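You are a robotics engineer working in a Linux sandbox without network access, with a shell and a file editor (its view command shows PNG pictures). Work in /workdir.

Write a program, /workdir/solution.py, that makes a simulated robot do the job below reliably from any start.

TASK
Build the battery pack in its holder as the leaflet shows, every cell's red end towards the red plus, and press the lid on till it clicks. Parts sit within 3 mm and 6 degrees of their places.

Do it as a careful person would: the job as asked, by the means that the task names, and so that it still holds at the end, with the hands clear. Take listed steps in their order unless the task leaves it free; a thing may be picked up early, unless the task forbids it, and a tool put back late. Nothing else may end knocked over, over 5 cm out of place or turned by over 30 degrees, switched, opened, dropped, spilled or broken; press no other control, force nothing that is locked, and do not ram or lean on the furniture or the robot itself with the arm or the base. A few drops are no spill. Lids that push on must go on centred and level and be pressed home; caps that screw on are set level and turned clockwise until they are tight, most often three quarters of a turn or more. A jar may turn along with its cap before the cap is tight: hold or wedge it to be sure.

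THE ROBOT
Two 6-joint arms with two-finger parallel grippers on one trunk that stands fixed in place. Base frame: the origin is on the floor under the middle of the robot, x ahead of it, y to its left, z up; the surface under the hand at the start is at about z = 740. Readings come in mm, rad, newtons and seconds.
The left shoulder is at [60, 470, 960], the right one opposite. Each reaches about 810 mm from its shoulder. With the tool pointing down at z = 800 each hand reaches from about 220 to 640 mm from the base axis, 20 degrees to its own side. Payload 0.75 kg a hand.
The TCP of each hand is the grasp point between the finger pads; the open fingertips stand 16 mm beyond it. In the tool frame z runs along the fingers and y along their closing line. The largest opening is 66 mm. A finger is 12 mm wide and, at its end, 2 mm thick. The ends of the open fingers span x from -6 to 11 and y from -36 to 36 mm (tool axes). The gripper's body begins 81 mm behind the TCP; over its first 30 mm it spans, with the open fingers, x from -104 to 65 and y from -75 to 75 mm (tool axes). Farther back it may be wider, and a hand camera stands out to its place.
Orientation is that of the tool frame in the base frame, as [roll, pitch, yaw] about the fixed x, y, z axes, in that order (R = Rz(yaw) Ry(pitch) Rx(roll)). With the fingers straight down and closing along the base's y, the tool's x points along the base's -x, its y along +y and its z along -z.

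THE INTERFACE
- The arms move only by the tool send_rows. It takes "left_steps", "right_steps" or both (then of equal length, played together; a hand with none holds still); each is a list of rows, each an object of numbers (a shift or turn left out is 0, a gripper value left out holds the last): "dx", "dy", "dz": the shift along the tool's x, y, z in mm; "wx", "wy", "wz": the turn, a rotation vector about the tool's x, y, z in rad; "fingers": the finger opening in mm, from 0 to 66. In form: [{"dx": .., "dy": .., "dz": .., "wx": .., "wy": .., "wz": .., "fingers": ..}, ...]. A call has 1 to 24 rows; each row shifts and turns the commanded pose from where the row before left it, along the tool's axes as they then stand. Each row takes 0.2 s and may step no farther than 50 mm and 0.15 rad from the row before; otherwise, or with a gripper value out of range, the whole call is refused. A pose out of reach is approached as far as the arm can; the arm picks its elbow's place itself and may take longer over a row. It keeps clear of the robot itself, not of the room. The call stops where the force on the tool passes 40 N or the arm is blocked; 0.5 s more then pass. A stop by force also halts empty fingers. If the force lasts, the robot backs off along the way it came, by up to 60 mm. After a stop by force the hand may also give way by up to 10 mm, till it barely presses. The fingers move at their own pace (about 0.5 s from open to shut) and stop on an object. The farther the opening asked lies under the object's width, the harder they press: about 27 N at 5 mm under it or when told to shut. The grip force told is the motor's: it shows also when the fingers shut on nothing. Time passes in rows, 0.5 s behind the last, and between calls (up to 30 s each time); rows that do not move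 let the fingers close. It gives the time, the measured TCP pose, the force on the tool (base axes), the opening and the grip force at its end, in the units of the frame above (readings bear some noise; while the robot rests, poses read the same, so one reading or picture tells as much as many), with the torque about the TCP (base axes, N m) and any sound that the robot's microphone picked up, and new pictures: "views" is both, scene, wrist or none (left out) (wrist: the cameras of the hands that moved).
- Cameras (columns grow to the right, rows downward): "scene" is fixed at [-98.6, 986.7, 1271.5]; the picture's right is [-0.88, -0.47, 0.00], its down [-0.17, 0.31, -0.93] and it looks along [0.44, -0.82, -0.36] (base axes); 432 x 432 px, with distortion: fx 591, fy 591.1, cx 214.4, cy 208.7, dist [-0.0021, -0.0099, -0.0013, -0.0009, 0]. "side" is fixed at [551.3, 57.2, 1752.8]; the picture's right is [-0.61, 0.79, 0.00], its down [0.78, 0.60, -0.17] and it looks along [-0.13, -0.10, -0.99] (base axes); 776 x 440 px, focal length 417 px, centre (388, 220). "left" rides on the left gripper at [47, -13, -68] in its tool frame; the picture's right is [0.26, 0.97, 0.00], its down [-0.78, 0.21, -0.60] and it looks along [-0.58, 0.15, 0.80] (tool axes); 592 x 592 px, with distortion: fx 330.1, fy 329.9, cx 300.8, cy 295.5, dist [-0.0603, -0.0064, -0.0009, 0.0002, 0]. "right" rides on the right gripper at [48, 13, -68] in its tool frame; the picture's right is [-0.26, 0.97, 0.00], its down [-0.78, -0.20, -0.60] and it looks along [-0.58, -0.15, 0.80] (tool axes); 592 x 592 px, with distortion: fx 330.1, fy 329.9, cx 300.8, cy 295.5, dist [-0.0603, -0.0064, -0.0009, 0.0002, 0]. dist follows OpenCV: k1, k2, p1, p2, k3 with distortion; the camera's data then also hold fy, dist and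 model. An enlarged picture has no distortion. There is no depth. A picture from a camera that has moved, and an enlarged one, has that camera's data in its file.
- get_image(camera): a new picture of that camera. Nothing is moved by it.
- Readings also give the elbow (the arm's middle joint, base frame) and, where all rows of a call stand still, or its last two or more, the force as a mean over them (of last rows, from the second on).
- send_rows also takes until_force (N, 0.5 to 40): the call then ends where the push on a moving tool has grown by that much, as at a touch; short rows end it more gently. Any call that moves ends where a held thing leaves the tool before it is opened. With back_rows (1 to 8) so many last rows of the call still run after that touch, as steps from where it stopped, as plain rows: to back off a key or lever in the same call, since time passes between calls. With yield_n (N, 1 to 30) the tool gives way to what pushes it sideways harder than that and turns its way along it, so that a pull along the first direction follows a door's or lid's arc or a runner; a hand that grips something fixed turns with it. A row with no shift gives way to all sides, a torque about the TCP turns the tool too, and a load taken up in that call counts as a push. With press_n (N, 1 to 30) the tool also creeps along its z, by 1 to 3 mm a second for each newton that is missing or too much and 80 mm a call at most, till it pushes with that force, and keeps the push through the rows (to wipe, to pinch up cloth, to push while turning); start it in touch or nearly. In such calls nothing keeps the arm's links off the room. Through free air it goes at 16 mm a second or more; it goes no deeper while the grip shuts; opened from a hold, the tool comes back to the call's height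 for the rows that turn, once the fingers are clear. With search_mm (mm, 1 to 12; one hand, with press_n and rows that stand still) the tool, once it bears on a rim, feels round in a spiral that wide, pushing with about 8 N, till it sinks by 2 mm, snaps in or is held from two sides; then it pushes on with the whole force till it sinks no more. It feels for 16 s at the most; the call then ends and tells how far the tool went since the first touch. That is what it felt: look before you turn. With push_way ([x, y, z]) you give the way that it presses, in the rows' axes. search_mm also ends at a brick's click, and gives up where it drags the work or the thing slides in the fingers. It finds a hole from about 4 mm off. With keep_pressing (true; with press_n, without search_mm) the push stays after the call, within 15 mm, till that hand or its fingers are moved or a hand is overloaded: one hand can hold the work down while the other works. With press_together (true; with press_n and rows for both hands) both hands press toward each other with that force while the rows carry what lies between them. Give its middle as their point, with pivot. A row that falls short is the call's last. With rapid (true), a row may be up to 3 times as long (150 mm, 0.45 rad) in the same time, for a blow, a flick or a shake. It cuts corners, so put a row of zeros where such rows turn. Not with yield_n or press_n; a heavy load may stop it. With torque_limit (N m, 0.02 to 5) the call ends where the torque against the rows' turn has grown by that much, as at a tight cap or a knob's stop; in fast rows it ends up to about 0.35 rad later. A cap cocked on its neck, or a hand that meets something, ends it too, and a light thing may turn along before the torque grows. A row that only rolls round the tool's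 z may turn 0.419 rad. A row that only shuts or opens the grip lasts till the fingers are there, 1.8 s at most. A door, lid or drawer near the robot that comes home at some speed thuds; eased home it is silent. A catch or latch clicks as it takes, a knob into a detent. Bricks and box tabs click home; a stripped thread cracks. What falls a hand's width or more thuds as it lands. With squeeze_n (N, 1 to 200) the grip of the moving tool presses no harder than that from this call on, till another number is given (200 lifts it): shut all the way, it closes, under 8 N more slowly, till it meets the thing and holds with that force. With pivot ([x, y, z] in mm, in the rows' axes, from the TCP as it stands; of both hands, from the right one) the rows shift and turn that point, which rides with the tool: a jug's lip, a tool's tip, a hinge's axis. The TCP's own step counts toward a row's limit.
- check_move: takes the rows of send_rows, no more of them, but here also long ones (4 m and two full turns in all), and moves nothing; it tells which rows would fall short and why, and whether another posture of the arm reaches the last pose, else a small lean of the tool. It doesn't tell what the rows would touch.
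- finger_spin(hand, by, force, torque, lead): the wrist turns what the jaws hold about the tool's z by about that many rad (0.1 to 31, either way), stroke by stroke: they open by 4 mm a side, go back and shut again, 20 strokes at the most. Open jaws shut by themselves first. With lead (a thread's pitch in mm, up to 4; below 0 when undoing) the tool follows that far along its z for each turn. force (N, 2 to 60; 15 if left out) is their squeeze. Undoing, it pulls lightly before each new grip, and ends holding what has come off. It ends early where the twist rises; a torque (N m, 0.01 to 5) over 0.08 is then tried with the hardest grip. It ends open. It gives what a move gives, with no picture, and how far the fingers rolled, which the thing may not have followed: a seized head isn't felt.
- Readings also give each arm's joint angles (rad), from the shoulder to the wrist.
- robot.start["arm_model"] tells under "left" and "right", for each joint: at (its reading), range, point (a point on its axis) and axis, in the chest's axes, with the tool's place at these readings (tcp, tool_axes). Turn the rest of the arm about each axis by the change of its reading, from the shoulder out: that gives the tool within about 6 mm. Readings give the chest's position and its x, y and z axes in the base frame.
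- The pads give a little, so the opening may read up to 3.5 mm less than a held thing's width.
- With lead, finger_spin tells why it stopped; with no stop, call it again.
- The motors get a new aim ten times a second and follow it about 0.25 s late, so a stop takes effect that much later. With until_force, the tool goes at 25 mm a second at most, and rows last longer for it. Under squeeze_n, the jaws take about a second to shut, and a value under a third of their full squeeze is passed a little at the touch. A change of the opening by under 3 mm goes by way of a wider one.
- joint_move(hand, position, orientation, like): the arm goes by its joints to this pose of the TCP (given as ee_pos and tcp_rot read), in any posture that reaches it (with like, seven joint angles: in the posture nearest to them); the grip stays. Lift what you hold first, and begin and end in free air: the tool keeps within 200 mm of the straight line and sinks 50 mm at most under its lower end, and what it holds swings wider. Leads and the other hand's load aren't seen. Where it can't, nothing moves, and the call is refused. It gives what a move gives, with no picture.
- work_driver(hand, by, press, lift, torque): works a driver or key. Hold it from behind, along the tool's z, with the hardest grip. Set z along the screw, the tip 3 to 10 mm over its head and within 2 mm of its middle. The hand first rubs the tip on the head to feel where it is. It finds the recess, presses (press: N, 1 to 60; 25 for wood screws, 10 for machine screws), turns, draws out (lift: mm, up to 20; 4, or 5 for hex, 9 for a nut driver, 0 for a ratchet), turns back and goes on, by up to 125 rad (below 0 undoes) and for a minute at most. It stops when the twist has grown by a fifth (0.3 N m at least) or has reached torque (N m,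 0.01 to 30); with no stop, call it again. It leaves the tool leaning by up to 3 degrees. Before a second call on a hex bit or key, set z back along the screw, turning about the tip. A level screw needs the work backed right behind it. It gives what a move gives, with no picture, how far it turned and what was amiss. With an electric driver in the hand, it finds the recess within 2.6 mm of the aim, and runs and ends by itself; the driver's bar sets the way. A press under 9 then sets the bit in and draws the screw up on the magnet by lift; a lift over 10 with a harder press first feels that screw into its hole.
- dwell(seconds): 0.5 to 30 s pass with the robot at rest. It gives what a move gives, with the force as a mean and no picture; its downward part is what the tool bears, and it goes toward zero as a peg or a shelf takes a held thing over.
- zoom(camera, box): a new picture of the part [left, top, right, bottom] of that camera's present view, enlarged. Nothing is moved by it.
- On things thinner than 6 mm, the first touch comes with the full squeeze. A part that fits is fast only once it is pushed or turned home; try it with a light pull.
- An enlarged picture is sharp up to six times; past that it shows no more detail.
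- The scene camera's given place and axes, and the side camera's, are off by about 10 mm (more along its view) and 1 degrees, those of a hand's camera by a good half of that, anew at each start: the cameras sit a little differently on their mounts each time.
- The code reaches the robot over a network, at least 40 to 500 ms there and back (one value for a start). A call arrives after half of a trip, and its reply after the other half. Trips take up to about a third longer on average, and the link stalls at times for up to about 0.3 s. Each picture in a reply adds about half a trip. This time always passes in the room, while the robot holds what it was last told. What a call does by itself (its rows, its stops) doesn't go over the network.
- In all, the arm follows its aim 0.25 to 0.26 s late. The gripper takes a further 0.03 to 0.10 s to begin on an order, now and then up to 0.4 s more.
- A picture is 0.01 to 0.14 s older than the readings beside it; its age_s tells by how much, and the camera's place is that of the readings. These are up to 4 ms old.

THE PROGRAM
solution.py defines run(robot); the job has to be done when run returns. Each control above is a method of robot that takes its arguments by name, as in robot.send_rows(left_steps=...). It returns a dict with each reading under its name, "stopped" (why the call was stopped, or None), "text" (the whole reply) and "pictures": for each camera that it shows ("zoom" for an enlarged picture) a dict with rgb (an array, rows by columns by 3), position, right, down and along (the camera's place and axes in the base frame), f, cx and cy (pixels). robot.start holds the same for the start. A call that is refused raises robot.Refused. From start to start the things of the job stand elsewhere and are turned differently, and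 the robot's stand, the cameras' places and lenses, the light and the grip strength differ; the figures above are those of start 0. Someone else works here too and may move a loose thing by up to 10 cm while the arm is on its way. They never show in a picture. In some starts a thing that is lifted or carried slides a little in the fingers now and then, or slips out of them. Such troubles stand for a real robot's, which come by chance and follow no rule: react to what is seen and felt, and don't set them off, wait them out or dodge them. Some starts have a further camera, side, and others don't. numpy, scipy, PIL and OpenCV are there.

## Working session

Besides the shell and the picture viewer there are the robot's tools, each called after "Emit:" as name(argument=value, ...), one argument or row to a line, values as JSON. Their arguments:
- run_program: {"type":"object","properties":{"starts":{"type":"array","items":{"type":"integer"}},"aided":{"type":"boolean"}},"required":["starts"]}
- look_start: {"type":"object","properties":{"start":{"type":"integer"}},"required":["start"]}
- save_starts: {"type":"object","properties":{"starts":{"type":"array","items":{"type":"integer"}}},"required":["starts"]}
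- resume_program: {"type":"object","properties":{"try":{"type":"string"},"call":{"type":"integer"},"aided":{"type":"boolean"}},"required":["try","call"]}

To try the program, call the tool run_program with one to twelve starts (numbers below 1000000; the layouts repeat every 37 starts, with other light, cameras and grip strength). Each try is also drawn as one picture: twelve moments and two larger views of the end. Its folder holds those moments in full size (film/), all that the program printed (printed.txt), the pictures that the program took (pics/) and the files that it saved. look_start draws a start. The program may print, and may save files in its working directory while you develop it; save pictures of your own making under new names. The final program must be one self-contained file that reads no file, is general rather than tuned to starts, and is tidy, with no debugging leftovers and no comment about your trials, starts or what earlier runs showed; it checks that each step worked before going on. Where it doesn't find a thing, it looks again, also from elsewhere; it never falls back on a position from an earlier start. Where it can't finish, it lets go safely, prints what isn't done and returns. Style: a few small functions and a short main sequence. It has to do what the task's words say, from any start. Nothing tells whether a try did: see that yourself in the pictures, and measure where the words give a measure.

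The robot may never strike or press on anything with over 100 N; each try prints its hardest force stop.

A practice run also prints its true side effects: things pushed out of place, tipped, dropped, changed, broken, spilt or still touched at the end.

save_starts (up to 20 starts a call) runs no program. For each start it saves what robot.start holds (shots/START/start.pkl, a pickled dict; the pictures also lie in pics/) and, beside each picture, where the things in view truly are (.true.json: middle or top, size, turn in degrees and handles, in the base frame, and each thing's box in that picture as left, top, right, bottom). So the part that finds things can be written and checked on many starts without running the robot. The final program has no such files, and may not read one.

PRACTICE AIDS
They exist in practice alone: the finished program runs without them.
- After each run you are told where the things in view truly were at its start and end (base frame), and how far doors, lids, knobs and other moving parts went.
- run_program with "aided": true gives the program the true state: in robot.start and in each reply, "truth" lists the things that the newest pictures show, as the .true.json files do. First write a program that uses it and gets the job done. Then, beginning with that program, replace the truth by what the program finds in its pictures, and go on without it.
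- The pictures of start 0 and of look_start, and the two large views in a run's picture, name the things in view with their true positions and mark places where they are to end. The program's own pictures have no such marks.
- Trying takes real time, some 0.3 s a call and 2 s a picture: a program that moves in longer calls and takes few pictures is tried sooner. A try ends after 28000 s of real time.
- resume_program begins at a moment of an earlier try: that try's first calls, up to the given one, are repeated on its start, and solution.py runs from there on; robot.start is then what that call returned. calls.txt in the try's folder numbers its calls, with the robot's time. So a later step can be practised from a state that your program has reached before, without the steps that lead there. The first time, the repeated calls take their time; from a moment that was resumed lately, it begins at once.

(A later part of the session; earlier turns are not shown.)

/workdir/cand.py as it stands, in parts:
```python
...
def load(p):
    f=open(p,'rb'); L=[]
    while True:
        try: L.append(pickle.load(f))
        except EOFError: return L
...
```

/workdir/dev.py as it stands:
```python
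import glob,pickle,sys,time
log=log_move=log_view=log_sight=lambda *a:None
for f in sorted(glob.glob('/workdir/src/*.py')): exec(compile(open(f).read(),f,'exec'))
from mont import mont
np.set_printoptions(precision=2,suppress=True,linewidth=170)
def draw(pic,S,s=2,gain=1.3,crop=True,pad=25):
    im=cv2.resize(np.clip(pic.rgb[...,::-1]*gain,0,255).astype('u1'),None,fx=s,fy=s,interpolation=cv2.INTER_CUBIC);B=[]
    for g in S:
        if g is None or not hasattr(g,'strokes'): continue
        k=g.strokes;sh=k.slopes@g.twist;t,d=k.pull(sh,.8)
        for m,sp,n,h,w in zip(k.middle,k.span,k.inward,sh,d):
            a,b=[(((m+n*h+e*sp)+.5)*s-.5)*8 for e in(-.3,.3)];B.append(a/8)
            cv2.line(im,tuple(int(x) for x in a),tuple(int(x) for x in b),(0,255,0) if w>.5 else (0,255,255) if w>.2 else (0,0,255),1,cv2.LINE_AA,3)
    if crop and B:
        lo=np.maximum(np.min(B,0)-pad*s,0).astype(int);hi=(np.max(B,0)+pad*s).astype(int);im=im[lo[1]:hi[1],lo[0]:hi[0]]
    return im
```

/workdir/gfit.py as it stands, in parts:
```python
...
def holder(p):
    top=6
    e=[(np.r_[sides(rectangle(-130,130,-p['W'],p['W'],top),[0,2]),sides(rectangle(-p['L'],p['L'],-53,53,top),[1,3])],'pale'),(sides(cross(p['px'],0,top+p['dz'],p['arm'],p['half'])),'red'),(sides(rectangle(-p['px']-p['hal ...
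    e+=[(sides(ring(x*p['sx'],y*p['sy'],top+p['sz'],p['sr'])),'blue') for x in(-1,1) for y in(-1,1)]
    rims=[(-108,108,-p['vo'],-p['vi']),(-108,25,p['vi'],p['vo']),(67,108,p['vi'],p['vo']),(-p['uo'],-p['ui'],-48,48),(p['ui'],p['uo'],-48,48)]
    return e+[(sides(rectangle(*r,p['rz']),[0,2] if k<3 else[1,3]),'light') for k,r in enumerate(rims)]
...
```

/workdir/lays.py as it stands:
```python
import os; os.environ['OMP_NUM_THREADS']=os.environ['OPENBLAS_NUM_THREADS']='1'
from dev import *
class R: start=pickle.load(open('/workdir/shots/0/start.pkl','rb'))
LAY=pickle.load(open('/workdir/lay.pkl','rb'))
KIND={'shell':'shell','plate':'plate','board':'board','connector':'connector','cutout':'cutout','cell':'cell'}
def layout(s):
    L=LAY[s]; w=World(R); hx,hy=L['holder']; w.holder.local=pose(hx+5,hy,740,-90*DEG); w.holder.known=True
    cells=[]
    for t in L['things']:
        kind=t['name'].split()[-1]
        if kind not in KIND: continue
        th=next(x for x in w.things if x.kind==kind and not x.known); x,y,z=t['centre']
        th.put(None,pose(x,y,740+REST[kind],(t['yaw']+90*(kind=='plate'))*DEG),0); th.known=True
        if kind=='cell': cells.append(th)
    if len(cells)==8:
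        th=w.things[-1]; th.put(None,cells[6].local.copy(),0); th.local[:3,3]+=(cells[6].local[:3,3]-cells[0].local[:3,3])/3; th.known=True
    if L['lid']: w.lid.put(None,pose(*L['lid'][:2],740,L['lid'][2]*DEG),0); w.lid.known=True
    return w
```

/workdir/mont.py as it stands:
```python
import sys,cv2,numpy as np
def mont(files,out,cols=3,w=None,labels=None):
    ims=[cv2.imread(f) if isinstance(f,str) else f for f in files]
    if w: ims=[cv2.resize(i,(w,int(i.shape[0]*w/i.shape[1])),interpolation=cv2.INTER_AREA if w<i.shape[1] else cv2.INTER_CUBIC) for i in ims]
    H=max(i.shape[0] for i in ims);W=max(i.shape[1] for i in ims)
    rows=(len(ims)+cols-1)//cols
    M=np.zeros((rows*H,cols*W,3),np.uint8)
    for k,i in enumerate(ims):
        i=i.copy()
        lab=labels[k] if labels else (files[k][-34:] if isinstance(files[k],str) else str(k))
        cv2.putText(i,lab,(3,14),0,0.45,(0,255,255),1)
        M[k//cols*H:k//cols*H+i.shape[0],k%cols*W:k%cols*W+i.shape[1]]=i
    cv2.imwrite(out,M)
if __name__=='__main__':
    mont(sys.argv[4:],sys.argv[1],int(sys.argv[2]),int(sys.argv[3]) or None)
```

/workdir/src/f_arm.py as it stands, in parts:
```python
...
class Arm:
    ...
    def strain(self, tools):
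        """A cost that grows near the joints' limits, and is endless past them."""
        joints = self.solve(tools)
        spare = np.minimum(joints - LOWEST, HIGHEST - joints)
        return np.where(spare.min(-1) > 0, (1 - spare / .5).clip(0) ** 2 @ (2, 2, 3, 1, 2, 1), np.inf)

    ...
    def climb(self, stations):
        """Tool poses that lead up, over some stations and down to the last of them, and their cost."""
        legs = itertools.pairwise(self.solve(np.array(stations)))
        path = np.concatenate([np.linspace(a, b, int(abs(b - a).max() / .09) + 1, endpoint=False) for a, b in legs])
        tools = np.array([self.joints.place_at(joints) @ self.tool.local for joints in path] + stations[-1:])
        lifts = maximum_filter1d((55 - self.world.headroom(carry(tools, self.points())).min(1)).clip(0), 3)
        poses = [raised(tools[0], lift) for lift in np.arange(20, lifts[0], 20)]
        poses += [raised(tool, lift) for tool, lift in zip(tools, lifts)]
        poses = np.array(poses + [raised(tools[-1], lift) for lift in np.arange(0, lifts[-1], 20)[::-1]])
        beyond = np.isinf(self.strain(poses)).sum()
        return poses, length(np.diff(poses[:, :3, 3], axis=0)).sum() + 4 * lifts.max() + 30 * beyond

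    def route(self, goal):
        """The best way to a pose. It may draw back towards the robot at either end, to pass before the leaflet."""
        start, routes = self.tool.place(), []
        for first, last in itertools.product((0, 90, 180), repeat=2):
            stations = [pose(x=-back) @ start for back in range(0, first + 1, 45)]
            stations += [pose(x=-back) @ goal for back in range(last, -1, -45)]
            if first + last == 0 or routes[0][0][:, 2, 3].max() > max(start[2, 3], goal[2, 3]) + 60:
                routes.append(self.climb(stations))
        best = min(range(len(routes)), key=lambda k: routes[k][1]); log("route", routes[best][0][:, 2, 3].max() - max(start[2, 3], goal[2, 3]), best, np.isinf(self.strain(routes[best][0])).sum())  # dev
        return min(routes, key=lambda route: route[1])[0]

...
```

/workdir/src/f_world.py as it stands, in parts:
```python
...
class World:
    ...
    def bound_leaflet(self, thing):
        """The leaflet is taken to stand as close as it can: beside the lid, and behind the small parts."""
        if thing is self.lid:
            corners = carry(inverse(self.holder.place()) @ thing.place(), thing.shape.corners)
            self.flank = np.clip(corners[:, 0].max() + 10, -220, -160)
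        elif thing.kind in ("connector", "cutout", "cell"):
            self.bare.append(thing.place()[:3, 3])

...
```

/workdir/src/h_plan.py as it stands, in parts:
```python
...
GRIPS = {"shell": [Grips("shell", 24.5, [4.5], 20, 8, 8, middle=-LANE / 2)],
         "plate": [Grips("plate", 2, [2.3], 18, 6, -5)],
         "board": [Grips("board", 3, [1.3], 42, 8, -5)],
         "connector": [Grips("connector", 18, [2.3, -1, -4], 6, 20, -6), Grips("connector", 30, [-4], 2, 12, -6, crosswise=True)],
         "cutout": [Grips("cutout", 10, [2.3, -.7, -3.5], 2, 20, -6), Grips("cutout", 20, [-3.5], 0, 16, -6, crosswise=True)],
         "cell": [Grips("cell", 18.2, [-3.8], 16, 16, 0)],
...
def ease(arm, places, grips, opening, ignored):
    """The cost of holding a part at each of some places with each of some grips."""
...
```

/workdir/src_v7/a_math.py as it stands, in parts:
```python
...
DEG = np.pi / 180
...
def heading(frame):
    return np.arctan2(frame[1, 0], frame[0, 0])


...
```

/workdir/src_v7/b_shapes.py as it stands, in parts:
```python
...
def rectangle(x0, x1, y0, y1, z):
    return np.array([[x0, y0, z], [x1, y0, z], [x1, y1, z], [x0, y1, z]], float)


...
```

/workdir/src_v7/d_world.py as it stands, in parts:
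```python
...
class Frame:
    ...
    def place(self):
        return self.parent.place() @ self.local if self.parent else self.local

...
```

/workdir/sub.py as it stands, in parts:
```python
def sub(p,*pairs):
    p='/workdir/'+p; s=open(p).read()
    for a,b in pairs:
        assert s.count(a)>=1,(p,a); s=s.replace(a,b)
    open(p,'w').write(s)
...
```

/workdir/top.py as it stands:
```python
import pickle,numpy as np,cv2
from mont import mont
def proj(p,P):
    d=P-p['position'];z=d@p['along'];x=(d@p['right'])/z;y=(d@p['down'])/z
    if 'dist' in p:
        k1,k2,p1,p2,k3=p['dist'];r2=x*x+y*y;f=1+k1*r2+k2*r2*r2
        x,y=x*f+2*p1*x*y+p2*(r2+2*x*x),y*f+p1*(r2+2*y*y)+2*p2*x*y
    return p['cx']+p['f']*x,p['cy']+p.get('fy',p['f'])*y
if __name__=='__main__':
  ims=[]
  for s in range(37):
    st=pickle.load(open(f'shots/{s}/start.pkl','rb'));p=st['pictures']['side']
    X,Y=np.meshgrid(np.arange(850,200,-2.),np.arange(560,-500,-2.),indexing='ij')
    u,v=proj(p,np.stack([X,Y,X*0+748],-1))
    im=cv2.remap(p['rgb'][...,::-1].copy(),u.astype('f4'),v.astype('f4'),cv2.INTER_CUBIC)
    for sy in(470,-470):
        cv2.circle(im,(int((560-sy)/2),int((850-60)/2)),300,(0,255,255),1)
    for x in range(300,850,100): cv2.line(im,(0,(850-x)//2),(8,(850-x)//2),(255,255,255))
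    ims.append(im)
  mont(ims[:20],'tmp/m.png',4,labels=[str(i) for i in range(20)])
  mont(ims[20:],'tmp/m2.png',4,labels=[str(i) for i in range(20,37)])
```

```bash
cd /workdir && cat src/b_shapes.py src/c_sight.py
```

```text
# ---------------------------------------------------------------- shapes

def rectangle(x0, x1, y0, y1, z):
    return np.array([[x0, y0, z], [x1, y0, z], [x1, y1, z], [x0, y1, z]], float)


def block(x0, x1, y0, y1, z0, z1):
    return np.r_[rectangle(x0, x1, y0, y1, z0), rectangle(x0, x1, y0, y1, z1)]


def ring(x, y, z, radius, sides=12):
    angle = np.arange(sides) * 2 * np.pi / sides
    return np.c_[x + radius * np.cos(angle), y + radius * np.sin(angle), np.full(sides, z)]


def barrel(*rings):
    """Corners of a round body along x, from its (x, radius) pairs."""
    return np.concatenate([ring(0, 0, x, radius, 24)[:, [2, 0, 1]] for x, radius in rings])


def cross(x, y, z, arm, half):
    quarter = np.array([[arm, -half, 0], [arm, half, 0], [half, half, 0]])
    return np.concatenate([quarter @ spin(2, k * np.pi / 2).T for k in range(4)]) + (x, y, z)


def sides(loop, keep=slice(None)):
    """The edges of a flat loop that runs anticlockwise as seen from outside."""
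    normal = np.cross(loop, np.roll(loop, -1, 0)).sum(0)
    normals = np.broadcast_to(normal / length(normal), loop.shape)
    return np.stack([loop, np.roll(loop, -1, 0), normals], 1)[keep]


class Shape:
    """Convex solids, with the look that their outlines and edges have on the inside.

    A patch (length, width, height, look) is what stands out from above, and
    marks (points, look) tell one end from the other.
    """

    def __init__(self, solids, outlines=(), edges=(), patch=None, marks=None):
        self.solids, self.outlines, self.edges = solids, outlines, edges
        self.patch, self.marks = patch, marks
        self.faces = [np.unique(ConvexHull(s).equations.round(5), axis=0) for s in solids]
        self.low, self.high = np.concatenate(solids).min(0), np.concatenate(solids).max(0)
        self.corners = block(*np.c_[self.low, self.high].ravel())


PITCH, LANE, RADIUS = 69.3, 22.28, 9.1
BASE, FLOOR, RIB, WALL = 8.0, 2.5, 11.6, 12.5
LID_TOP, BAR_TOP = 17.3, 27.4
TIP = np.array([3.3, 0, 16])
RISES = (0, 2, 4, 7, 10, 14, 19, 26, 35, 45, 55)
FINGER_POINTS = 4 * len(RISES)
ALONG, ACROSS = [0, 2], [1, 3]


def holder_shape():
    rims = [(-108, 108, -53.5, -47.9), (-108, 25.5, 47.9, 53.5), (67, 108, 47.9, 53.5),
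            (-116.2, -110.6, -48, 48), (110.6, 116.2, -48, 48)]
    edges = [(sides(rectangle(-132, 132, -62.6, 62.6, BASE), ALONG), "blue"),
             (sides(rectangle(-140.3, 140.3, -54, 54, BASE), ACROSS), "blue"),
             (sides(cross(128.25, 0, BASE + .6, 8.1, 2.1)), "red"),
             (sides(rectangle(-130.35, -126.15, -8.1, 8.1, BASE + .6)), "dark")]
    edges += [(sides(ring(x, y, BASE + 1.6, 3.55)), "blue") for x in (-129.3, 129.3) for y in (-50, 50)]
    edges += [(sides(rectangle(*rim, BASE + 6.1), ALONG if k < 3 else ACROSS), "light")
              for k, rim in enumerate(rims)]
    solids = [block(-140.3, 140.3, -62.6, 62.6, 0, BASE)] + [block(*rim, BASE, BASE + 6.1) for rim in rims]
    return Shape(solids, [], edges, (280, 125, BASE, "beige"), (ring(128.25, 0, BASE, 1), "red"))


def shell_shape():
    ribs = [(x - 31.7, x + 31.7, y - .6, y + .6, RIB) for x in (-PITCH, 0, PITCH) for y in (-LANE, 0)]
    walls = [(-105, 105, *y, WALL) for y in ((-44.9, -43.7), (21.5, 23.15), (43.7, 44.9))]
    ends = [(x - .4, x + .4, -44, 44, WALL) for x in (-106.8, 106.8)]
    stops = [(x - .6, x + .6, 24, 43, 10.5) for x in (-97.5, 17.2, 29.1, 63.45, 76.3, 100.6)]
    clamps = [(x - 4.1, x + 4.1, *y, 10.5) for x in (-88.7, 8.2) for y in ((24, 31), (35.9, 43))]
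    cheeks = [(78, 99, *y, 10.5) for y in ((24, 26.8), (39.9, 43))]
    pluses = [(24.15 + x, y, FLOOR + .1) for x in (-PITCH, 0, PITCH) for y in LANE * np.arange(-1.5, 1)]
    edges = [(sides(rectangle(*top), keep), "light")
             for tops, keep in ((ribs + walls, ALONG), (stops + clamps, ACROSS),
                                (clamps[::2] + cheeks[:1], [2]), (clamps[1::2] + cheeks[1:], [0]))
             for top in tops]
    edges += [(sides(cross(*plus, 4.1, 1.1)), "red") for plus in pluses]
    solids = [block(-107.4, 107.4, -45.5, 45.5, 0, FLOOR), block(26.5, 65, 45.5, 52.5, 0, 5)]
    for x0, x1, y0, y1, z in ribs + walls + ends + stops + clamps + cheeks:
        solids.append(np.r_[rectangle(x0, x1, y0, y1, z),
                            block(x0 - .7, x1 + .7, y0 - .7, y1 + .7, FLOOR, z - 1.5)])
    outline = np.r_[block(-107.6, 107.6, -45.7, 45.7, 0, WALL - 2), rectangle(-107.1, 107.1, -44.9, 44.9, WALL)]
    return Shape(solids, [(outline, "dark")], edges, (215, 91, 8, "dark"), (np.array(pluses), "red"))


def plate_shape():
    edges = [(sides(rectangle(-28, 28, -1, 1, 9), ALONG), "light"),
             (sides(rectangle(28, 31, -1.5, 1.5, 9), [0, 1, 2]), "light"),
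             (sides(rectangle(-31, -28, -1.5, 1.5, 9), [0, 2, 3]), "light")]
    return Shape([block(-31, 31, -1, 1, -9, 9)], [], edges, (62, 2, 9, "light"))


def brick_shape(long, wide, high, look):
    body = block(-long / 2, long / 2, -wide / 2, wide / 2, -high / 2, high / 2)
    return Shape([body], [], [(sides(body[4:]), look)], (long, wide, high / 2, look))


def connector_shape():
    body = block(-15.1, 15.1, -9.1, 9.1, -9, 9)
    pins = [(sides(rectangle(x - .85, x + .85, -9, 9, 9.05), ACROSS), "gold") for x in 3.6 * np.arange(-3, 4)]
    return Shape([body], [(body, "blue")], pins, (32, 20, 2, "blue"))


def cell_shape():
    green = barrel((-32.5, RADIUS - .7), (-31.7, RADIUS), (20.6, RADIUS))
    red = barrel((20.6, RADIUS), (31.7, RADIUS), (32.5, RADIUS - .7))
    cap = np.array([[x, y, 8] for x in (24, 26, 28) for y in (-4, 0, 4)])
    return Shape([barrel((-32.4, RADIUS - .1), (32.4, RADIUS - .1))], [(green, "green"), (red, "red")],
                 [], (65, 18, 0, "vivid"), (cap, "red"))


def lid_shape():
    body, bar = block(-110.5, 110.5, -47.8, 47.8, 0, LID_TOP), block(-69.4, 69.4, -6.9, 6.9, LID_TOP, BAR_TOP)
    label = np.array([[(x, y, LID_TOP) for x in range(-72, 73, 3)] for y in np.arange(-38, -13, 1.5)])
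    return Shape([body, bar], [(body, "dark")], [(sides(bar[4:]), "light")],
                 (222, 98, 9, "dark"), (label, "print"))


def finger_section(side, opening, rise):
    """The corners of a finger so far above its tip."""
    return np.array([[x, side * (opening / 2 + y), TIP[2] - rise] for x in (-1.7 - .35 * rise, 8.5 + .2 * rise)
                     for y in (.096 * rise, 1.77 + .443 * rise)])


@functools.cache
def hand_shape(opening):
    wedges, roots = [], []
    for side in (1, -1):
        wedges.append(np.r_[finger_section(side, opening, 0), finger_section(side, opening, 55)])
        back = [[x, side * (opening / 2 + y), z] for x, z, out in ((-26, -80, 40), (28, -80, 40), (27, -45, 28))
                for y in (5.5, out)]
        roots.append(np.r_[wedges[-1][4:], back])
    return Shape(wedges + roots, [(wedge, "dark") for wedge in wedges])


def hand_points(opening):
    """Points on the fingers, the cameras and the rail, which must stay clear of things."""
    fingers = [finger_section(side, opening, rise)[1::2] for side in (1, -1) for rise in RISES]
    body = [(x, y, z) for x, z, half in ((-104, -94, 22), (-80, -88, 22), (65, -56, 30), (45, -56, 30),
                                         (70, -85, 30), (-25, -81, 75), (30, -81, 75), (-45, -200, 45), (45, -200, 45))
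            for y in np.linspace(-half, half, 5)]
    return np.concatenate(fingers + [body])


SHAPES = {"holder": holder_shape(), "shell": shell_shape(), "plate": plate_shape(),
          "board": brick_shape(110, 3, 18, "green"), "connector": connector_shape(),
          "cutout": brick_shape(20.35, 10.35, 17, "white"), "cell": cell_shape(), "lid": lid_shape()}

# ---------------------------------------------------------------- pictures

BLOOM = .5


class Picture:
    """A hand camera's picture with its lens; points are in the camera's own axes."""

    def __init__(self, data):
        self.rgb = cv2.GaussianBlur(data["rgb"].astype("f4"), (0, 0), .6)
        self.focal = np.array([data["f"], data.get("fy", data["f"])])
        self.centre = np.array([data["cx"], data["cy"]])
        self.lens = data.get("dist", np.zeros(5))
        self.size = np.array(self.rgb.shape[1::-1])

    def pixels(self, points):
        x, y = np.moveaxis(points[..., :2] / np.maximum(points[..., 2:], 1), -1, 0)
        k1, k2, p1, p2, k3 = self.lens
        r2 = np.minimum(x * x + y * y, 2.2)
        gain = 1 + r2 * (k1 + r2 * (k2 + r2 * k3))
        bent = np.stack([x * gain + 2 * p1 * x * y + p2 * (r2 + 2 * x * x),
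                         y * gain + 2 * p2 * x * y + p1 * (r2 + 2 * y * y)], -1)
        return self.centre + self.focal * bent

    def shows(self, pixels, border=4):
        return ((pixels > border) & (pixels < self.size - border)).all(-1)

    def colours(self, pixels):
        flat = pixels.reshape(len(pixels), -1, 2).astype("f4")
        found = cv2.remap(self.rgb, flat, None, cv2.INTER_LINEAR, borderMode=cv2.BORDER_REPLICATE)
        return found.reshape(pixels.shape[:-1] + (3,))


def quality(rgb, look, at_edge=False):
    """How much a colour has of a look; a step of 1 is a plain edge. Tints bleed into the dark beside an edge."""
    total = rgb.sum(-1) + 40
    red, green, blue = np.moveaxis(rgb, -1, 0) / (280 if at_edge and look in ("red", "green") else total)
    if look in ("light", "dark"):
        return np.log(total) * (5 if look == "light" else -5)
    if look == "beige":
        return 14 * (blue - red) - 5 * np.log(.8 * np.median(total) / total).clip(0)
    if look == "vivid":
        return 14 * np.maximum(green - red, red - green - .25).clip(-.03, .15)
    if look == "white":
        return 5 * np.log(rgb[..., 2] + 15)
    if look == "green":
        return 15 * (green - red).clip(.01)
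    return 15 * {"red": red - green, "blue": blue - red, "gold": red - blue}[look]


def visible_edges(shape, place):
    """(start, end, look) of the edges that face a camera; the inside is to their left."""
    eye = inverse(place)[:3, 3]
    for edges, look in shape.edges:
        towards = eye - edges[:, 0]
        for start, end, _ in edges[(towards * edges[:, 2]).sum(1) > .12 * length(towards)]:
            yield start, end, look
    for corners, look in shape.outlines:
        seen = carry(place, corners)
        if seen[:, 2].min() > 5:
            hull = corners[ConvexHull(seen[:, :2] / seen[:, 2:]).vertices[::-1]]
            for start, end in zip(hull, np.roll(hull, -1, 0)):
                yield start, end, look


def hidden(points, shape, place, margin):
    """Which points, given in camera axes, lie behind a shape."""
    back = inverse(place)
    eye, rays = back[:3, 3], points @ back[:3, :3].T
    behind = np.zeros(len(points), bool)
    for faces in shape.faces:
        slope = rays @ faces[:, :3].T + 1e-9
        meet = (margin - faces[:, 3] - faces[:, :3] @ eye) / slope
        enter = np.where(slope < 0, meet, 0).max(1)
        behind |= enter < np.where(slope > 0, meet, 1).min(1).clip(None, 1)
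    return behind


class Strokes:
    """Short pieces of a shape's edges, with the colour steps found across each of them.

    The few pieces at the ends of a long part are worth more than those of its sides.
    """

    def __init__(self, picture, shape, place, covers, spread):
        pieces, looks = [np.zeros((0, 2, 3))], []
        step = max(5.0, length(place[:3, 3]) / 30)
        for start, end, look in visible_edges(shape, place):
            stops = np.linspace(start, end, int(length(end - start) / step) + 2)
            pieces.append(np.stack([stops[:-1], stops[1:]], 1))
            looks += [look] * (len(stops) - 1)
        pieces = np.concatenate(pieces)
        seen = carry(place, pieces)
        ends = picture.pixels(seen)
        keep = picture.shows(ends).all(1) & (length(ends[:, 1] - ends[:, 0]) > 1.5)
        keep &= ~hidden(seen.mean(1), shape, place, -.3)
        for other, other_place, margin in covers:
            keep &= ~hidden(seen.reshape(-1, 3), other, other_place, margin).reshape(-1, 2).any(1)
        self.points, self.looks, ends = pieces[keep].mean(1), np.array(looks)[keep], ends[keep]
        self.span = ends[:, 1] - ends[:, 0]
        self.size = length(self.span).clip(None, 12) / 12
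        run = abs(pieces[keep, 1] - pieces[keep, 0])
        crosswise = run[:, 0] < .5 * length(run)
        scarcity = self.size[~crosswise].sum() / (2 * self.size[crosswise].sum() + 1e-9)
        self.worth = self.size * np.where(crosswise, np.clip(scarcity, 1, 4), 1)
        self.inward = self.span[:, ::-1] * (1, -1) / length(self.span)[:, None]
        self.middle = picture.pixels(carry(place, self.points))
        moved = [picture.pixels(carry(place @ nudge(twist), self.points)) for twist in 1e-5 * np.eye(6)]
        self.slopes = np.c_[((moved - self.middle) * self.inward).sum(-1).T / 1e-5, np.ones(len(self.points))]
        if len(self.points):
            doubt = np.sqrt(((self.slopes @ spread) * self.slopes).sum(1))
            self.find_steps(picture, np.clip(2.5 * np.quantile(doubt, .9) + 3, 4, 30))

    def find_steps(self, picture, reach, count=5):
        offsets = np.arange(-int(reach) - 2, int(reach) + 2.1, .5)
        line = self.middle[:, None] + np.linspace(-.35, .35, 5)[:, None] * self.span[:, None]
        grid = line[:, :, None] + offsets[:, None] * self.inward[:, None, None]
        profile = picture.colours(grid).mean(1)
        slope = length(np.gradient(profile, axis=1))
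        before, here, after = slope[:, 2:-4], slope[:, 3:-3], slope[:, 4:-2]
        peak = (here > before) & (here >= after)
        where = offsets[3:-3] + .25 * (after - before) / np.maximum(2 * here - before - after, 1e-6)
        inner, outer = profile[:, 6:], profile[:, :-6]
        step = .3 * np.tanh(10 * length(inner - outer) / (length(inner + outer) + 40))
        for look in set(self.looks):
            rows = self.looks == look
            wanted = np.tanh(quality(inner[rows], look, True) - quality(outer[rows], look, True))
            step[rows] = np.maximum(step[rows], wanted)
        power = step * peak
        best = np.argsort(-power, axis=1)[:, :count]
        self.steps, self.power = (np.take_along_axis(a, best, 1) for a in (where * peak, power))

    def pull(self, shifts, blur):
        """Where each stroke is drawn to, and how hard, when it stands at these shifts."""
        draw = self.power * np.exp(-.5 * ((self.steps - shifts[..., None]) / blur) ** 2) + 1e-9
        sharp = draw ** 2
        return (sharp * self.steps).sum(-1) / sharp.sum(-1), draw.max(-1)

    def settle(self, centre, spread, tries):
        """The twist that lays the strokes on colour steps best, from many beginnings."""
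        root = np.linalg.cholesky(spread + 1e-12 * np.eye(7))
        slopes, base = self.slopes @ root, self.slopes @ centre
        guess = np.random.default_rng(0).normal(size=(tries, 7)) * (np.arange(tries) > 0)[:, None]
        shifts = (base + guess @ slopes.T) * (tries > 1)
        for blur in (3, 2.2, 1.6, 1.2, 1, .8, .8) if tries > 1 else (1, .8, .8):
            target, draw = self.pull(shifts, blur)
            weighted = (draw * self.worth / blur ** 2)[..., None] * slopes
            system = np.eye(7) + weighted.transpose(0, 2, 1) @ slopes
            guess = np.linalg.solve(system, weighted.transpose(0, 2, 1) @ (target - base)[..., None])[..., 0]
            shifts = base + guess @ slopes.T
        score = self.pull(shifts, .8)[1] @ self.worth - .15 * (guess ** 2).sum(1)
        return centre + root @ guess[score.argmax()]


class Sighting:
    """A shape matched to a picture: its place in camera axes, and how well it is known.

    Beside the six numbers of the place, a seventh lets all edges lie a little inward or outward.
    """

    def __init__(self, picture, shape, place, spread, covers):
        spread = block_diag(spread, BLOOM ** 2)
        expected, window, self.support, self.amount = place, spread, 0.0, 0.0
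        for tries in (120, 1, 1):
            self.place = place
            strokes = Strokes(picture, shape, place, covers, window)
            if strokes.size.sum() < 1.5:
                return
            twist = strokes.settle(np.r_[between(place, expected), 0], spread, tries)
            place, window = place @ nudge(twist[:6]), 0 * spread
        target, draw = strokes.pull(strokes.slopes @ twist, .8)
        self.amount = strokes.size.sum()
        self.support = draw @ strokes.worth / strokes.worth.sum()
        weighted = (draw * strokes.size / .8 ** 2)[:, None] * strokes.slopes
        firmness, drive = weighted.T @ strokes.slopes, weighted.T @ target
        shared = firmness[:6, 6] / (firmness[6, 6] + BLOOM ** -2)
        self.firmness, self.drive = firmness[:6, :6] - np.outer(shared, firmness[6, :6]), drive[:6] - shared * drive[6]
        self.strokes, self.twist = strokes, twist


def roughness(picture, points, covers):
    """How strongly the brightness changes between rows of points; not a number where most are out of sight."""
    pixels = picture.pixels(points)
    free = picture.shows(pixels)
    for shape, place, margin in covers:
        free &= ~hidden(points.reshape(-1, 3), shape, place, margin + 2).reshape(free.shape)
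    steps = abs(np.diff(quality(picture.colours(pixels), "light"), axis=0))[free[1:] & free[:-1]]
    return np.quantile(steps, .7) + .01 if steps.size > .4 * free.size else np.nan


def right_way_round(picture, shape, place, covers):
    """From -1 to 1: whether a shape's red marks or its print show where they should, not at the other end."""
    points, look = shape.marks
    ends = [carry(place, points * flip) for flip in ((1, 1, 1), (-1, -1, 1))]
    if look == "print":
        ours, theirs = (roughness(picture, end, covers) for end in ends)
        return np.nan_to_num((ours - theirs) / (ours + theirs))
    here, there = map(picture.pixels, ends)
    both = picture.shows(here) & picture.shows(there)
    if both.any():
        ours, theirs = (quality(picture.colours(pixels[None, both]), look).mean() for pixels in (here, there))
        return np.tanh(2 * (ours - max(theirs, 1.5)))
    for pixels, hint in ((here, .2), (there, -.2)):
        if picture.shows(pixels).all():
            return hint * np.sign(quality(picture.colours(pixels[None]), look).mean() - 1.5)
    return 0.0


def right_colours(picture, kind, place):
    """Whether a thin part has its own colour on top, and the brown of stand or table on both sides."""
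    lines = np.array([[(x, y, 9) for x in np.linspace(-25, 25, 15)] for y in (0, -14, 14)])
    colours = np.median(picture.colours(picture.pixels(carry(place, lines))), 1)
    return (quality(colours[0], "green") > 1) == (kind == "board") and quality(colours[1:], "gold").min() > .35


def plan_view(picture, camera, centre, reach, grain, covers):
    """A level square around a point as seen from above, and where it is really in view."""
    steps = np.arange(-int(reach / grain), int(reach / grain) + 1) * grain
    x, y = np.meshgrid(steps, steps)
    points = carry(inverse(camera), np.stack([x, y, 0 * x], -1) + centre)
    pixels = picture.pixels(points)
    coarse = points[::4, ::4]
    covered = np.zeros(coarse.shape[:2], bool)
    for shape, place, margin in covers:
        covered |= hidden(coarse.reshape(-1, 3), shape, place, margin).reshape(covered.shape)
    free = cv2.resize((~covered).astype("u1"), x.shape, interpolation=cv2.INTER_NEAREST) > 0
    return picture.colours(pixels), free & picture.shows(pixels) & (points[..., 2] > 30)


def patches(picture, camera, patch, centre, reach, covers, count):
    """Level poses, the best first, where a rectangle of this look stands out near a point."""
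    long, wide, height, look = patch
    grain = max(1, wide / 30)
    rgb, free = plan_view(picture, camera, np.add(centre, (0, 0, height)), reach + long / 2, grain, covers)
    if free.sum() < 2 * long * wide / grain ** 2:
        return []
    values = np.zeros(free.shape, "f4")
    values[free] = quality(rgb[free], look)
    values[free] -= np.median(values[free])
    third, width, strip = (2 * int(v / grain / 2) + 1 for v in (long / 3, wide, max(3, wide / 4)))
    aside, beyond = (width + strip) // 2 + 1, (3 * third + strip) // 2 + 2
    middle, hits = (len(free) - 1) / 2, []
    for yaw in np.linspace(0, np.pi, int(np.pi * long / max(4.5, wide / 2)), endpoint=False):
        turn = cv2.getRotationMatrix2D((middle, middle), yaw / DEG, 1)
        turned = cv2.warpAffine(values, turn, free.shape)
        inside, flank, end = (cv2.blur(turned, size) for size in ((third, width), (third, strip), (strip, width)))
        flanks = np.roll(flank, aside, 0), np.roll(flank, -aside, 0)
        inside -= .25 * (flanks[0] + flanks[1]) + .5 * np.maximum(*flanks)
        score = np.minimum(inside, np.minimum(np.roll(inside, third, 1), np.roll(inside, -third, 1)))
        end -= .5 * (np.roll(flank, aside, 0) + np.roll(flank, -aside, 0))
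        score += .3 * inside - .3 * np.maximum(np.roll(end, beyond, 1), np.roll(end, -beyond, 1)).clip(0)
        for _ in range(count):
            _, best, _, (column, row) = cv2.minMaxLoc(score)
            cv2.rectangle(score, (column - 2 * third, row - aside), (column + 2 * third, row + aside), -9, -1)
            shift = spin(2, yaw) @ ((column - middle) * grain, (row - middle) * grain, 0)
            if best > .3 and length(shift) < reach:
                hits.append((best, pose(*(centre + shift), yaw)))
    kept = []
    for _, hit in sorted(hits, key=lambda hit: -hit[0]):
        apart = [abs(carry(inverse(other), hit[:3, 3])[:2]) / (long, max(wide, 12)) for other in kept]
        if len(kept) < count and all(gap.max() > .6 for gap in apart):
            kept.append(hit)
    return kept
```

```bash
cd /workdir && cat > d1.py <<'E'
from lays import *
for s in range(37):
    w=layout(s); [w.bound_leaflet(t) for t in w.things]
    h=w.holder.place()[:2,3]; l=w.lid.place()
    print(s, h.round(), 'lid rel', (l[:2,3]-h).round(), round(heading(l)/DEG), 'flank', round(w.flank))
E
python d1.py; FROM=17 python mock2.py
```

```text
0 [509.  -9.] lid rel [166. 236.] 146 flank -160
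1 [559.  44.] lid rel [208. 263.] 11 flank -185
2 [559.  40.] lid rel [154. 246.] 148 flank -160
3 [ 508. -109.] lid rel [167. 338.] 103 flank -210
4 [559.  93.] lid rel [ 91. 353.] 74 flank -220
5 [558.  42.] lid rel [171. 370.] 134 flank -220
6 [510.  38.] lid rel [249. 298.] 59 flank -169
7 [509.  40.] lid rel [145. 334.] 93 flank -212
8 [509.  90.] lid rel [226. 273.] 13 flank -191
9 [459. -60.] lid rel [228. 293.] 33 flank -182
10 [459. -10.] lid rel [213. 210.] 11 flank -160
11 [460. -60.] lid rel [223. 253.] 66 flank -160
12 [459.  40.] lid rel [174. 277.] 62 flank -160
13 [510. -10.] lid rel [184. 265.] 142 flank -160
14 [558.  91.] lid rel [193. 237.] 154 flank -160
15 [457. -59.] lid rel [170. 261.] 169 flank -182
16 [509. -10.] lid rel [181. 225.] 1 flank -164
17 [459.  40.] lid rel [173. 313.] 156 flank -215
18 [509.  90.] lid rel [203. 332.] 79 flank -204
19 [460.  61.] lid rel [229. 168.] 87 flank -160
20 [ 509. -111.] lid rel [237. 322.] 110 flank -191
21 [460.  40.] lid rel [154. 218.] 88 flank -160
22 [509. -10.] lid rel [176. 246.] 62 flank -160
23 [ 458. -104.] lid rel [196. 357.] 26 flank -220
24 [ 461. -110.] lid rel [199. 231.] 160 flank -160
25 [509. -62.] lid rel [202. 219.] 51 flank -160
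26 [457.  -8.] lid rel [197. 174.] -6 flank -160
27 [462. -56.] lid rel [193. 251.] 65 flank -160
28 [ 461. -114.] lid rel [228. 320.] 20 flank -220
29 [511.  -8.] lid rel [203. 286.] 69 flank -160
30 [459.  39.] lid rel [149. 349.] 69 flank -218
31 [457. -11.] lid rel [213. 267.] 89 flank -160
32 [ 509. -112.] lid rel [195. 271.] 77 flank -160
33 [559. -60.] lid rel [165. 244.] 91 flank -160
34 [509.  88.] lid rel [237. 297.] 91 flank -175
35 [507. -10.] lid rel [192. 222.] 48 flank -160
36 [459.  40.] lid rel [ 99. 327.] 74 flank -197
0 (509,-9) li13l* <234,3,5> li3l calls 57 over 0.06
1 (559,44) li5l <144,0,0> calls 28 over 0.00
2 (559,40) li19l* (e9) <216,3,9> li3l calls 62 over 0.07
3 (508,-109) li13l* <39,3,0> li2r calls 49 over 0.00
4 (559,93) li4l calls 26 over 0.00
5 (558,42) li18l* <79,3,0> li3l calls 57 over 0.00
6 (510,38) liinfl hook-3 li7l calls 46 over 0.00
7 (509,40) li9l <57,3,0> calls 31 over 0.00
8 (509,90) li3l <113,3,0> calls 28 over 0.00
9 (459,-60) li6l <117,3,0> calls 34 over 0.00
10 (459,-10) li3l <142,0,0> calls 30 over 0.00
11 (460,-60) liinfl hook-5 li12l <106,3,5> calls 42 over 0.07
12 (459,40) li3l <98,3,0> calls 30 over 0.00
13 (510,-10) li14l* <70,6,0> li3l calls 53 over 0.00
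14 (558,91) li15l* <277,3,7> li6l calls 58 over 0.08
15 (457,-59) li11l* <113,0,0> li3r <133,0,0> calls 59 over 0.00
16 (509,-10) li3l <129,0,0> calls 33 over 0.00
17 (459,40) li8l <28,7,0> calls 30 over 0.02
18 (509,90) liinfl hook-6 li3l <67,3,0> calls 46 over 0.00
19 (460,61) liinfl hook-5 li10l <14,4,0> <189,3,4> calls 47 over 0.07
20 (509,-111) liinfl hook-3 li12l* <95,3,0> li2r calls 69 over 0.00
21 (460,40) li6l <163,3,2> calls 29 over 0.04
22 (509,-10) liinfl hook-6 li7l calls 46 over 0.00
23 (458,-104) li4l <141,0,0> calls 52 over 0.00
24 (461,-110) li12l* <265,0,5> li2r <130,0,0> calls 54 over 0.07
25 (509,-62) liinfl hook7 liinfl hook-6 li7l <124,0,0> calls 54 over 0.17
26 (457,-8) li5l <296,0,0> calls 31 over 0.00
27 (462,-56) liinfl hook-6 li7l calls 44 over 0.00
28 (461,-114) li5l <154,0,0> calls 30 over 0.00
29 (511,-8) liinfl hook-5 li9l calls 40 over 0.00
30 (459,39) li2l <65,3,0> calls 31 over 0.00
31 (457,-11) li17l* <100,3,0> li3r <142,0,0> calls 56 over 0.00
32 (509,-112) liinfl hook-3 liinfl hook-6 li11l* li2r calls 82 over 0.04
33 (559,-60) liinfl hook-3 li22l* <100,3,8> li4r calls 67 over 0.10
34 (509,88) liinfl hook-5 li10l <45,3,0> calls 41 over 0.01
35 (507,-10) liinfl hook-5 li6l <114,0,0> calls 47 over 0.00
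36 (459,40) li1l <62,3,0> calls 31 over 0.00
```

View /workdir/start0/pics/000_side.png

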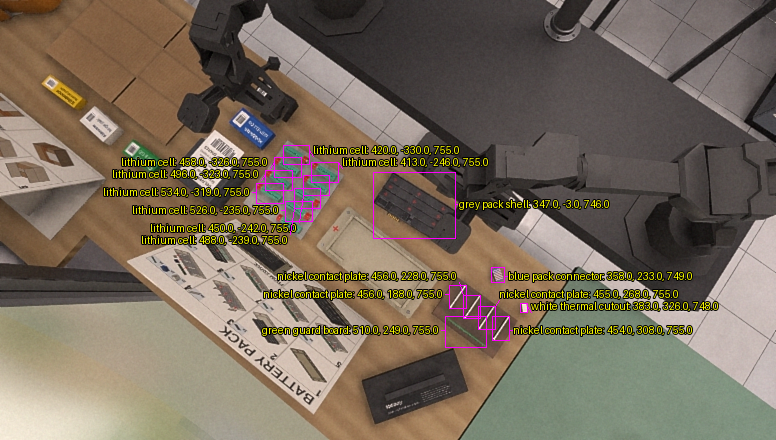

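```bash
cd /workdir && ls shots | wc -l && ls shots/26 shots/26/pics && cat top2.py | head -40
```

```text
37
shots/26:
pics
start.pkl

shots/26/pics:
000_left.json
000_left.png
000_left.true.json
000_right.json
000_right.png
000_right.true.json
000_scene.json
000_scene.png
000_scene.true.json
000_side.json
000_side.png
000_side.true.json
from top import *
L=pickle.load(open('lay.pkl','rb')); ims=[]
for s in range(37):
    st=pickle.load(open(f'shots/{s}/start.pkl','rb'));p=st['pictures']['side']; hx,hy=L[s]['holder']
    X,Y=np.meshgrid(hx+np.arange(380,-80,-2.),hy+np.arange(380,-280,-2.),indexing='ij')
    u,v=proj(p,np.stack([X,Y,X*0+742],-1))
    im=cv2.remap(p['rgb'][...,::-1].copy(),u.astype('f4'),v.astype('f4'),cv2.INTER_CUBIC)
    P=lambda x,y:(int((380-y)/2),int((380-x)/2))
    cv2.rectangle(im,P(62,140),P(-62,-140),(0,255,255),1); cv2.line(im,P(100,160),P(380,160),(0,0,255),1); cv2.line(im,P(100,160),P(100,-280),(0,0,255),1)
    ims.append(im)
mont(ims,'tmp/m.png',6,labels=[str(i) for i in range(37)])
```

```bash
cd /workdir && cat > top3.py <<'E'
from top import *
import sys
L=pickle.load(open('lay.pkl','rb')); ims=[]; S=[int(a) for a in sys.argv[1:]]
for s in S:
    st=pickle.load(open(f'shots/{s}/start.pkl','rb'));p=st['pictures']['side']; hx,hy=L[s]['holder']
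    X,Y=np.meshgrid(hx+np.arange(380,-80,-1.5),hy+np.arange(420,-100,-1.5),indexing='ij')
    u,v=proj(p,np.stack([X,Y,X*0+742],-1))
    im=cv2.remap(p['rgb'][...,::-1].copy(),u.astype('f4'),v.astype('f4'),cv2.INTER_CUBIC)
    P=lambda x,y:(int((420-y)/1.5),int((380-x)/1.5))
    cv2.rectangle(im,P(67,140),P(-57,-140),(0,255,255),1); cv2.line(im,P(105,160),P(380,160),(0,0,255),1); cv2.line(im,P(105,220),P(380,220),(0,255,0),1);cv2.line(im,P(105,160),P(105,-280),(0,0,255),1)
    ims.append(im)
mont(ims,'tmp/m.png',4,labels=[str(i) for i in S])
E
python top3.py 0 2 11 14 17 19 21 24 26 33 10 31
```

```text
(no output)
```

View /workdir/tmp/m.png

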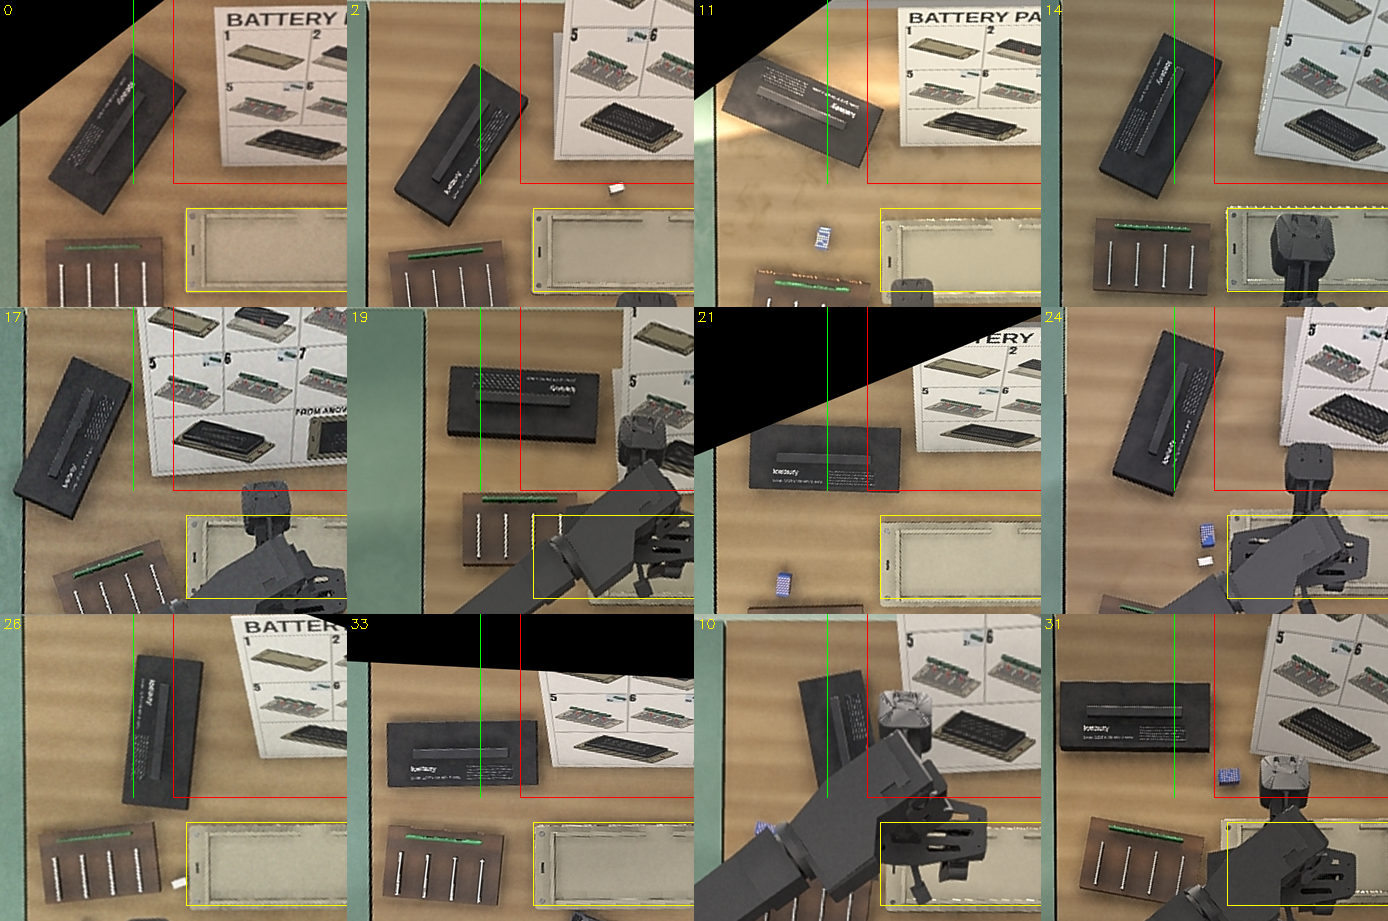

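```bash
cd /workdir && cat > e2.py <<'E'
from sub import *
sub('src/f_world.py',("self.flank = np.clip(corners[:, 0].max() + 10, -220, -160)","self.flank = corners[corners[:, 1] > 170, 0].max(initial=self.flank - 15) + 15"))
sub('src/f_arm.py',("itertools.product((0, 90, 180), repeat=2)","itertools.product((0, 90, 180, 270), (0, 90, 180))"),("+ 30 * beyond","+ 100 * beyond"))
E
python e2.py; FROM=17 python mock2.py
```

```text
0 (509,-9) li13l* <86,3,0> li3l calls 56 over 0.00
1 (559,44) li5l <154,0,0> calls 27 over 0.00
2 (559,40) li19l* (e9) <74,6,0> li3l calls 62 over 0.00
3 (508,-109) li13l* <39,3,0> li2r calls 49 over 0.00
4 (559,93) li4l calls 26 over 0.00
5 (558,42) li18l* <79,3,0> li3l calls 57 over 0.00
6 (510,38) liinfl hook-3 li7l calls 41 over 0.00
7 (509,40) li9l <57,3,0> calls 31 over 0.00
8 (509,90) li4l <159,0,0> calls 29 over 0.00
9 (459,-60) liinfl hook-6 li3l <117,0,0> calls 45 over 0.00
10 (459,-10) li4l <143,0,0> calls 30 over 0.00
11 (460,-60) liinfl hook-5 li12l calls 43 over 0.01
12 (459,40) li4l <108,3,0> calls 32 over 0.00
13 (510,-10) li14l* <70,6,0> li3l calls 50 over 0.00
14 (558,91) li15l* <36,6,2> li6l calls 58 over 0.00
15 (457,-59) li11l* <113,0,0> li3r <133,0,0> calls 59 over 0.00
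16 (509,-10) li3l <129,0,0> calls 33 over 0.00
17 (459,40) li8l <28,9,0> calls 30 over 0.00
18 (509,90) liinfl hook-6 li3l <66,3,0> calls 44 over 0.00
19 (460,61) liinfl hook-6 li8l <38,6,0> calls 42 over 0.00
20 (509,-111) liinfl hook-3 li12l* <33,6,0> li2r calls 67 over 0.00
21 (460,40) li6l <35,3,0> calls 32 over 0.00
22 (509,-10) liinfl hook-6 li7l calls 42 over 0.00
23 (458,-104) li4l <141,0,0> calls 52 over 0.00
24 (461,-110) li12l* <140,0,0> li2r <130,0,0> calls 50 over 0.00
25 (509,-62) liinfl hook7 liinfl hook-6 li7l <126,0,0> calls 55 over 0.17
26 (457,-8) li2l <115,0,0> calls 31 over 0.00
27 (462,-56) liinfl hook-6 li7l calls 39 over 0.00
28 (461,-114) li5l <154,0,0> calls 30 over 0.00
29 (511,-8) liinfl hook-5 li9l calls 44 over 0.00
30 (459,39) li2l <65,3,0> calls 31 over 0.00
31 (457,-11) li17l* <30,3,0> li3r <142,0,0> calls 53 over 0.00
32 (509,-112) liinfl hook-3 liinfl hook-6 li11l* li2r calls 82 over 0.04
33 (559,-60) liinfl hook-3 li22l* li4r calls 67 over 0.10
34 (509,88) liinfl hook-5 li10l <45,3,0> calls 43 over 0.00
35 (507,-10) liinfl hook-4 li7l <40,3,0> <129,0,0> calls 42 over 0.00
36 (459,40) li1l calls 27 over 0.00
```

```bash
cd /workdir && time FROM=8 python mock2.py 19 31 24 25 26 27 28 29 30 32 33 34 35 36
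```

```text
19 (460,61) 6r* 1l 3r 3r 8r* 2l 9r* 2l infl infl infl infl infl infl infl infl infl infl a cell could not be put in calls 256 over 0.07
31 (457,-11) 3r 1r 2r 7r 3r 2r 7r 3r 4r li17l* <26,3,0> li4l <148,0,0> calls 302 over 0.00
24 (461,-110) 0r 0r 1r 1r 1r 1r 1r 1r 1r li12l* <146,0,0> li2r <130,0,0> calls 290 over 0.00
25 (509,-62) 3r 1r 2r 3r 2r 1r 3r 2r 1r liinfl hook7 liinfl hook-6 li7l <124,0,0> calls 314 over 0.15
26 (457,-8) 2r 1r 2r 3r 3r 1r 6r 3r 2r li2l <116,0,0> calls 281 over 0.00
27 (462,-56) 1r 0r 2r 2r 2r 1r 4r 2r 1r liinfl hook-6 li7l calls 294 over 0.00
28 (461,-114) 0r 0r 1r 1r 1r 1r 1r 1r 1r li5l <154,0,0> calls 295 over 0.00
29 (511,-8) 6r 3r 3r 7r 3r 2r 8r* 2l 4r 2r liinfl hook-5 li9l calls 317 over 0.00
30 (459,39) 5l 2r 3r 5r 5r 2r 8r* 2l 6r 2r li2l <66,3,0> calls 305 over 0.00
32 (509,-112) 1r 0r 2r 2r 1r 1r 2r 2r 1r liinfl hook-3 liinfl hook-6 li11l* li3r calls 336 over 0.04
33 (559,-60) 8r 4r 3r 7r 3r 2r 6r 4r 2r liinfl hook-3 li22l* li4r calls 328 over 0.10
34 (509,88) 3l 4l 5r 8r* 2l 8r* 2l 5r 8r* 2l 8r* 2l 6r liinfl hook-5 li10l <44,3,0> calls 413 over 0.00
35 (507,-10) 5r 3r 4r 8r 4r 2r 8r* 2l 4r 3r liinfl hook-4 li7l <40,3,0> <130,0,0> calls 326 over 0.00
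Trying again: no cell was found within reach
Trying again: no cell was found within reach
Trying again: no cell was found within reach
Trying again: no cell was found within reach
Trying again: no cell was found within reach
Trying again: no cell was found within reach
Trying again: no cell was found within reach
Trying again: no cell was found within reach
Trying again: no cell was found within reach
Trying again: no cell was found within reach
36 (459,40) 4l 2r 3r 6r 3r 2r 8r* 2l 5r 2r li1l <61,3,0> calls 323 over 0.00
real	4m5.538s
user	6m8.447s
sys	0m59.557s
```

```bash
cd /workdir && cat > d2.py <<'E'
from lays import *
w=layout(19); [w.bound_leaflet(t) for t in w.things]
print([t['name']+str(t['centre']) for t in LAY[19]['things'] if 'cell' in t['name']])
for t in w.things:
    if t.kind=='cell':
        g=GRIPS['cell'][0]; r=[]
        for arm in w.arms:
            c=ease(arm,t.place()@g.rolls,g.poses,g.width+8,[t]).T+g.risks
            s=arm.strain((t.place()@g.rolls)[:,None]@g.poses)
            r.append((round(c.min(),1),round(s.min(),1)))
        print(t.place()[:2,3].round(), round(heading(t.place())/DEG), r)
E
python d2.py
```

```text
['lithium cell[280.0, -231.0, 755.0]', 'lithium cell[288.0, -315.0, 755.0]', 'lithium cell[318.0, -227.0, 755.0]', 'lithium cell[326.0, -311.0, 755.0]', 'lithium cell[356.0, -224.0, 755.0]', 'lithium cell[364.0, -307.0, 755.0]', 'lithium cell[394.0, -220.0, 755.0]', 'lithium cell[402.0, -304.0, 755.0]']
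[ 280. -231.] -85 [(np.float64(inf), np.float64(4.0)), (np.float64(0.8), np.float64(0.0))]
[ 288. -315.] 95 [(np.float64(inf), np.float64(inf)), (np.float64(inf), np.float64(0.0))]
[ 318. -227.] -85 [(np.float64(12.5), np.float64(4.8)), (np.float64(0.0), np.float64(0.0))]
[ 326. -311.] -85 [(np.float64(inf), np.float64(inf)), (np.float64(inf), np.float64(0.0))]
[ 356. -224.] 95 [(np.float64(inf), np.float64(inf)), (np.float64(0.0), np.float64(0.0))]
[ 364. -307.] -85 [(np.float64(inf), np.float64(inf)), (np.float64(inf), np.float64(0.0))]
[ 394. -220.] 95 [(np.float64(inf), np.float64(inf)), (np.float64(0.0), np.float64(0.0))]
[ 402. -304.] -85 [(np.float64(inf), np.float64(inf)), (np.float64(inf), np.float64(0.0))]
[ 432. -216.] 95 [(np.float64(inf), np.float64(inf)), (np.float64(0.0), np.float64(0.0))]
```

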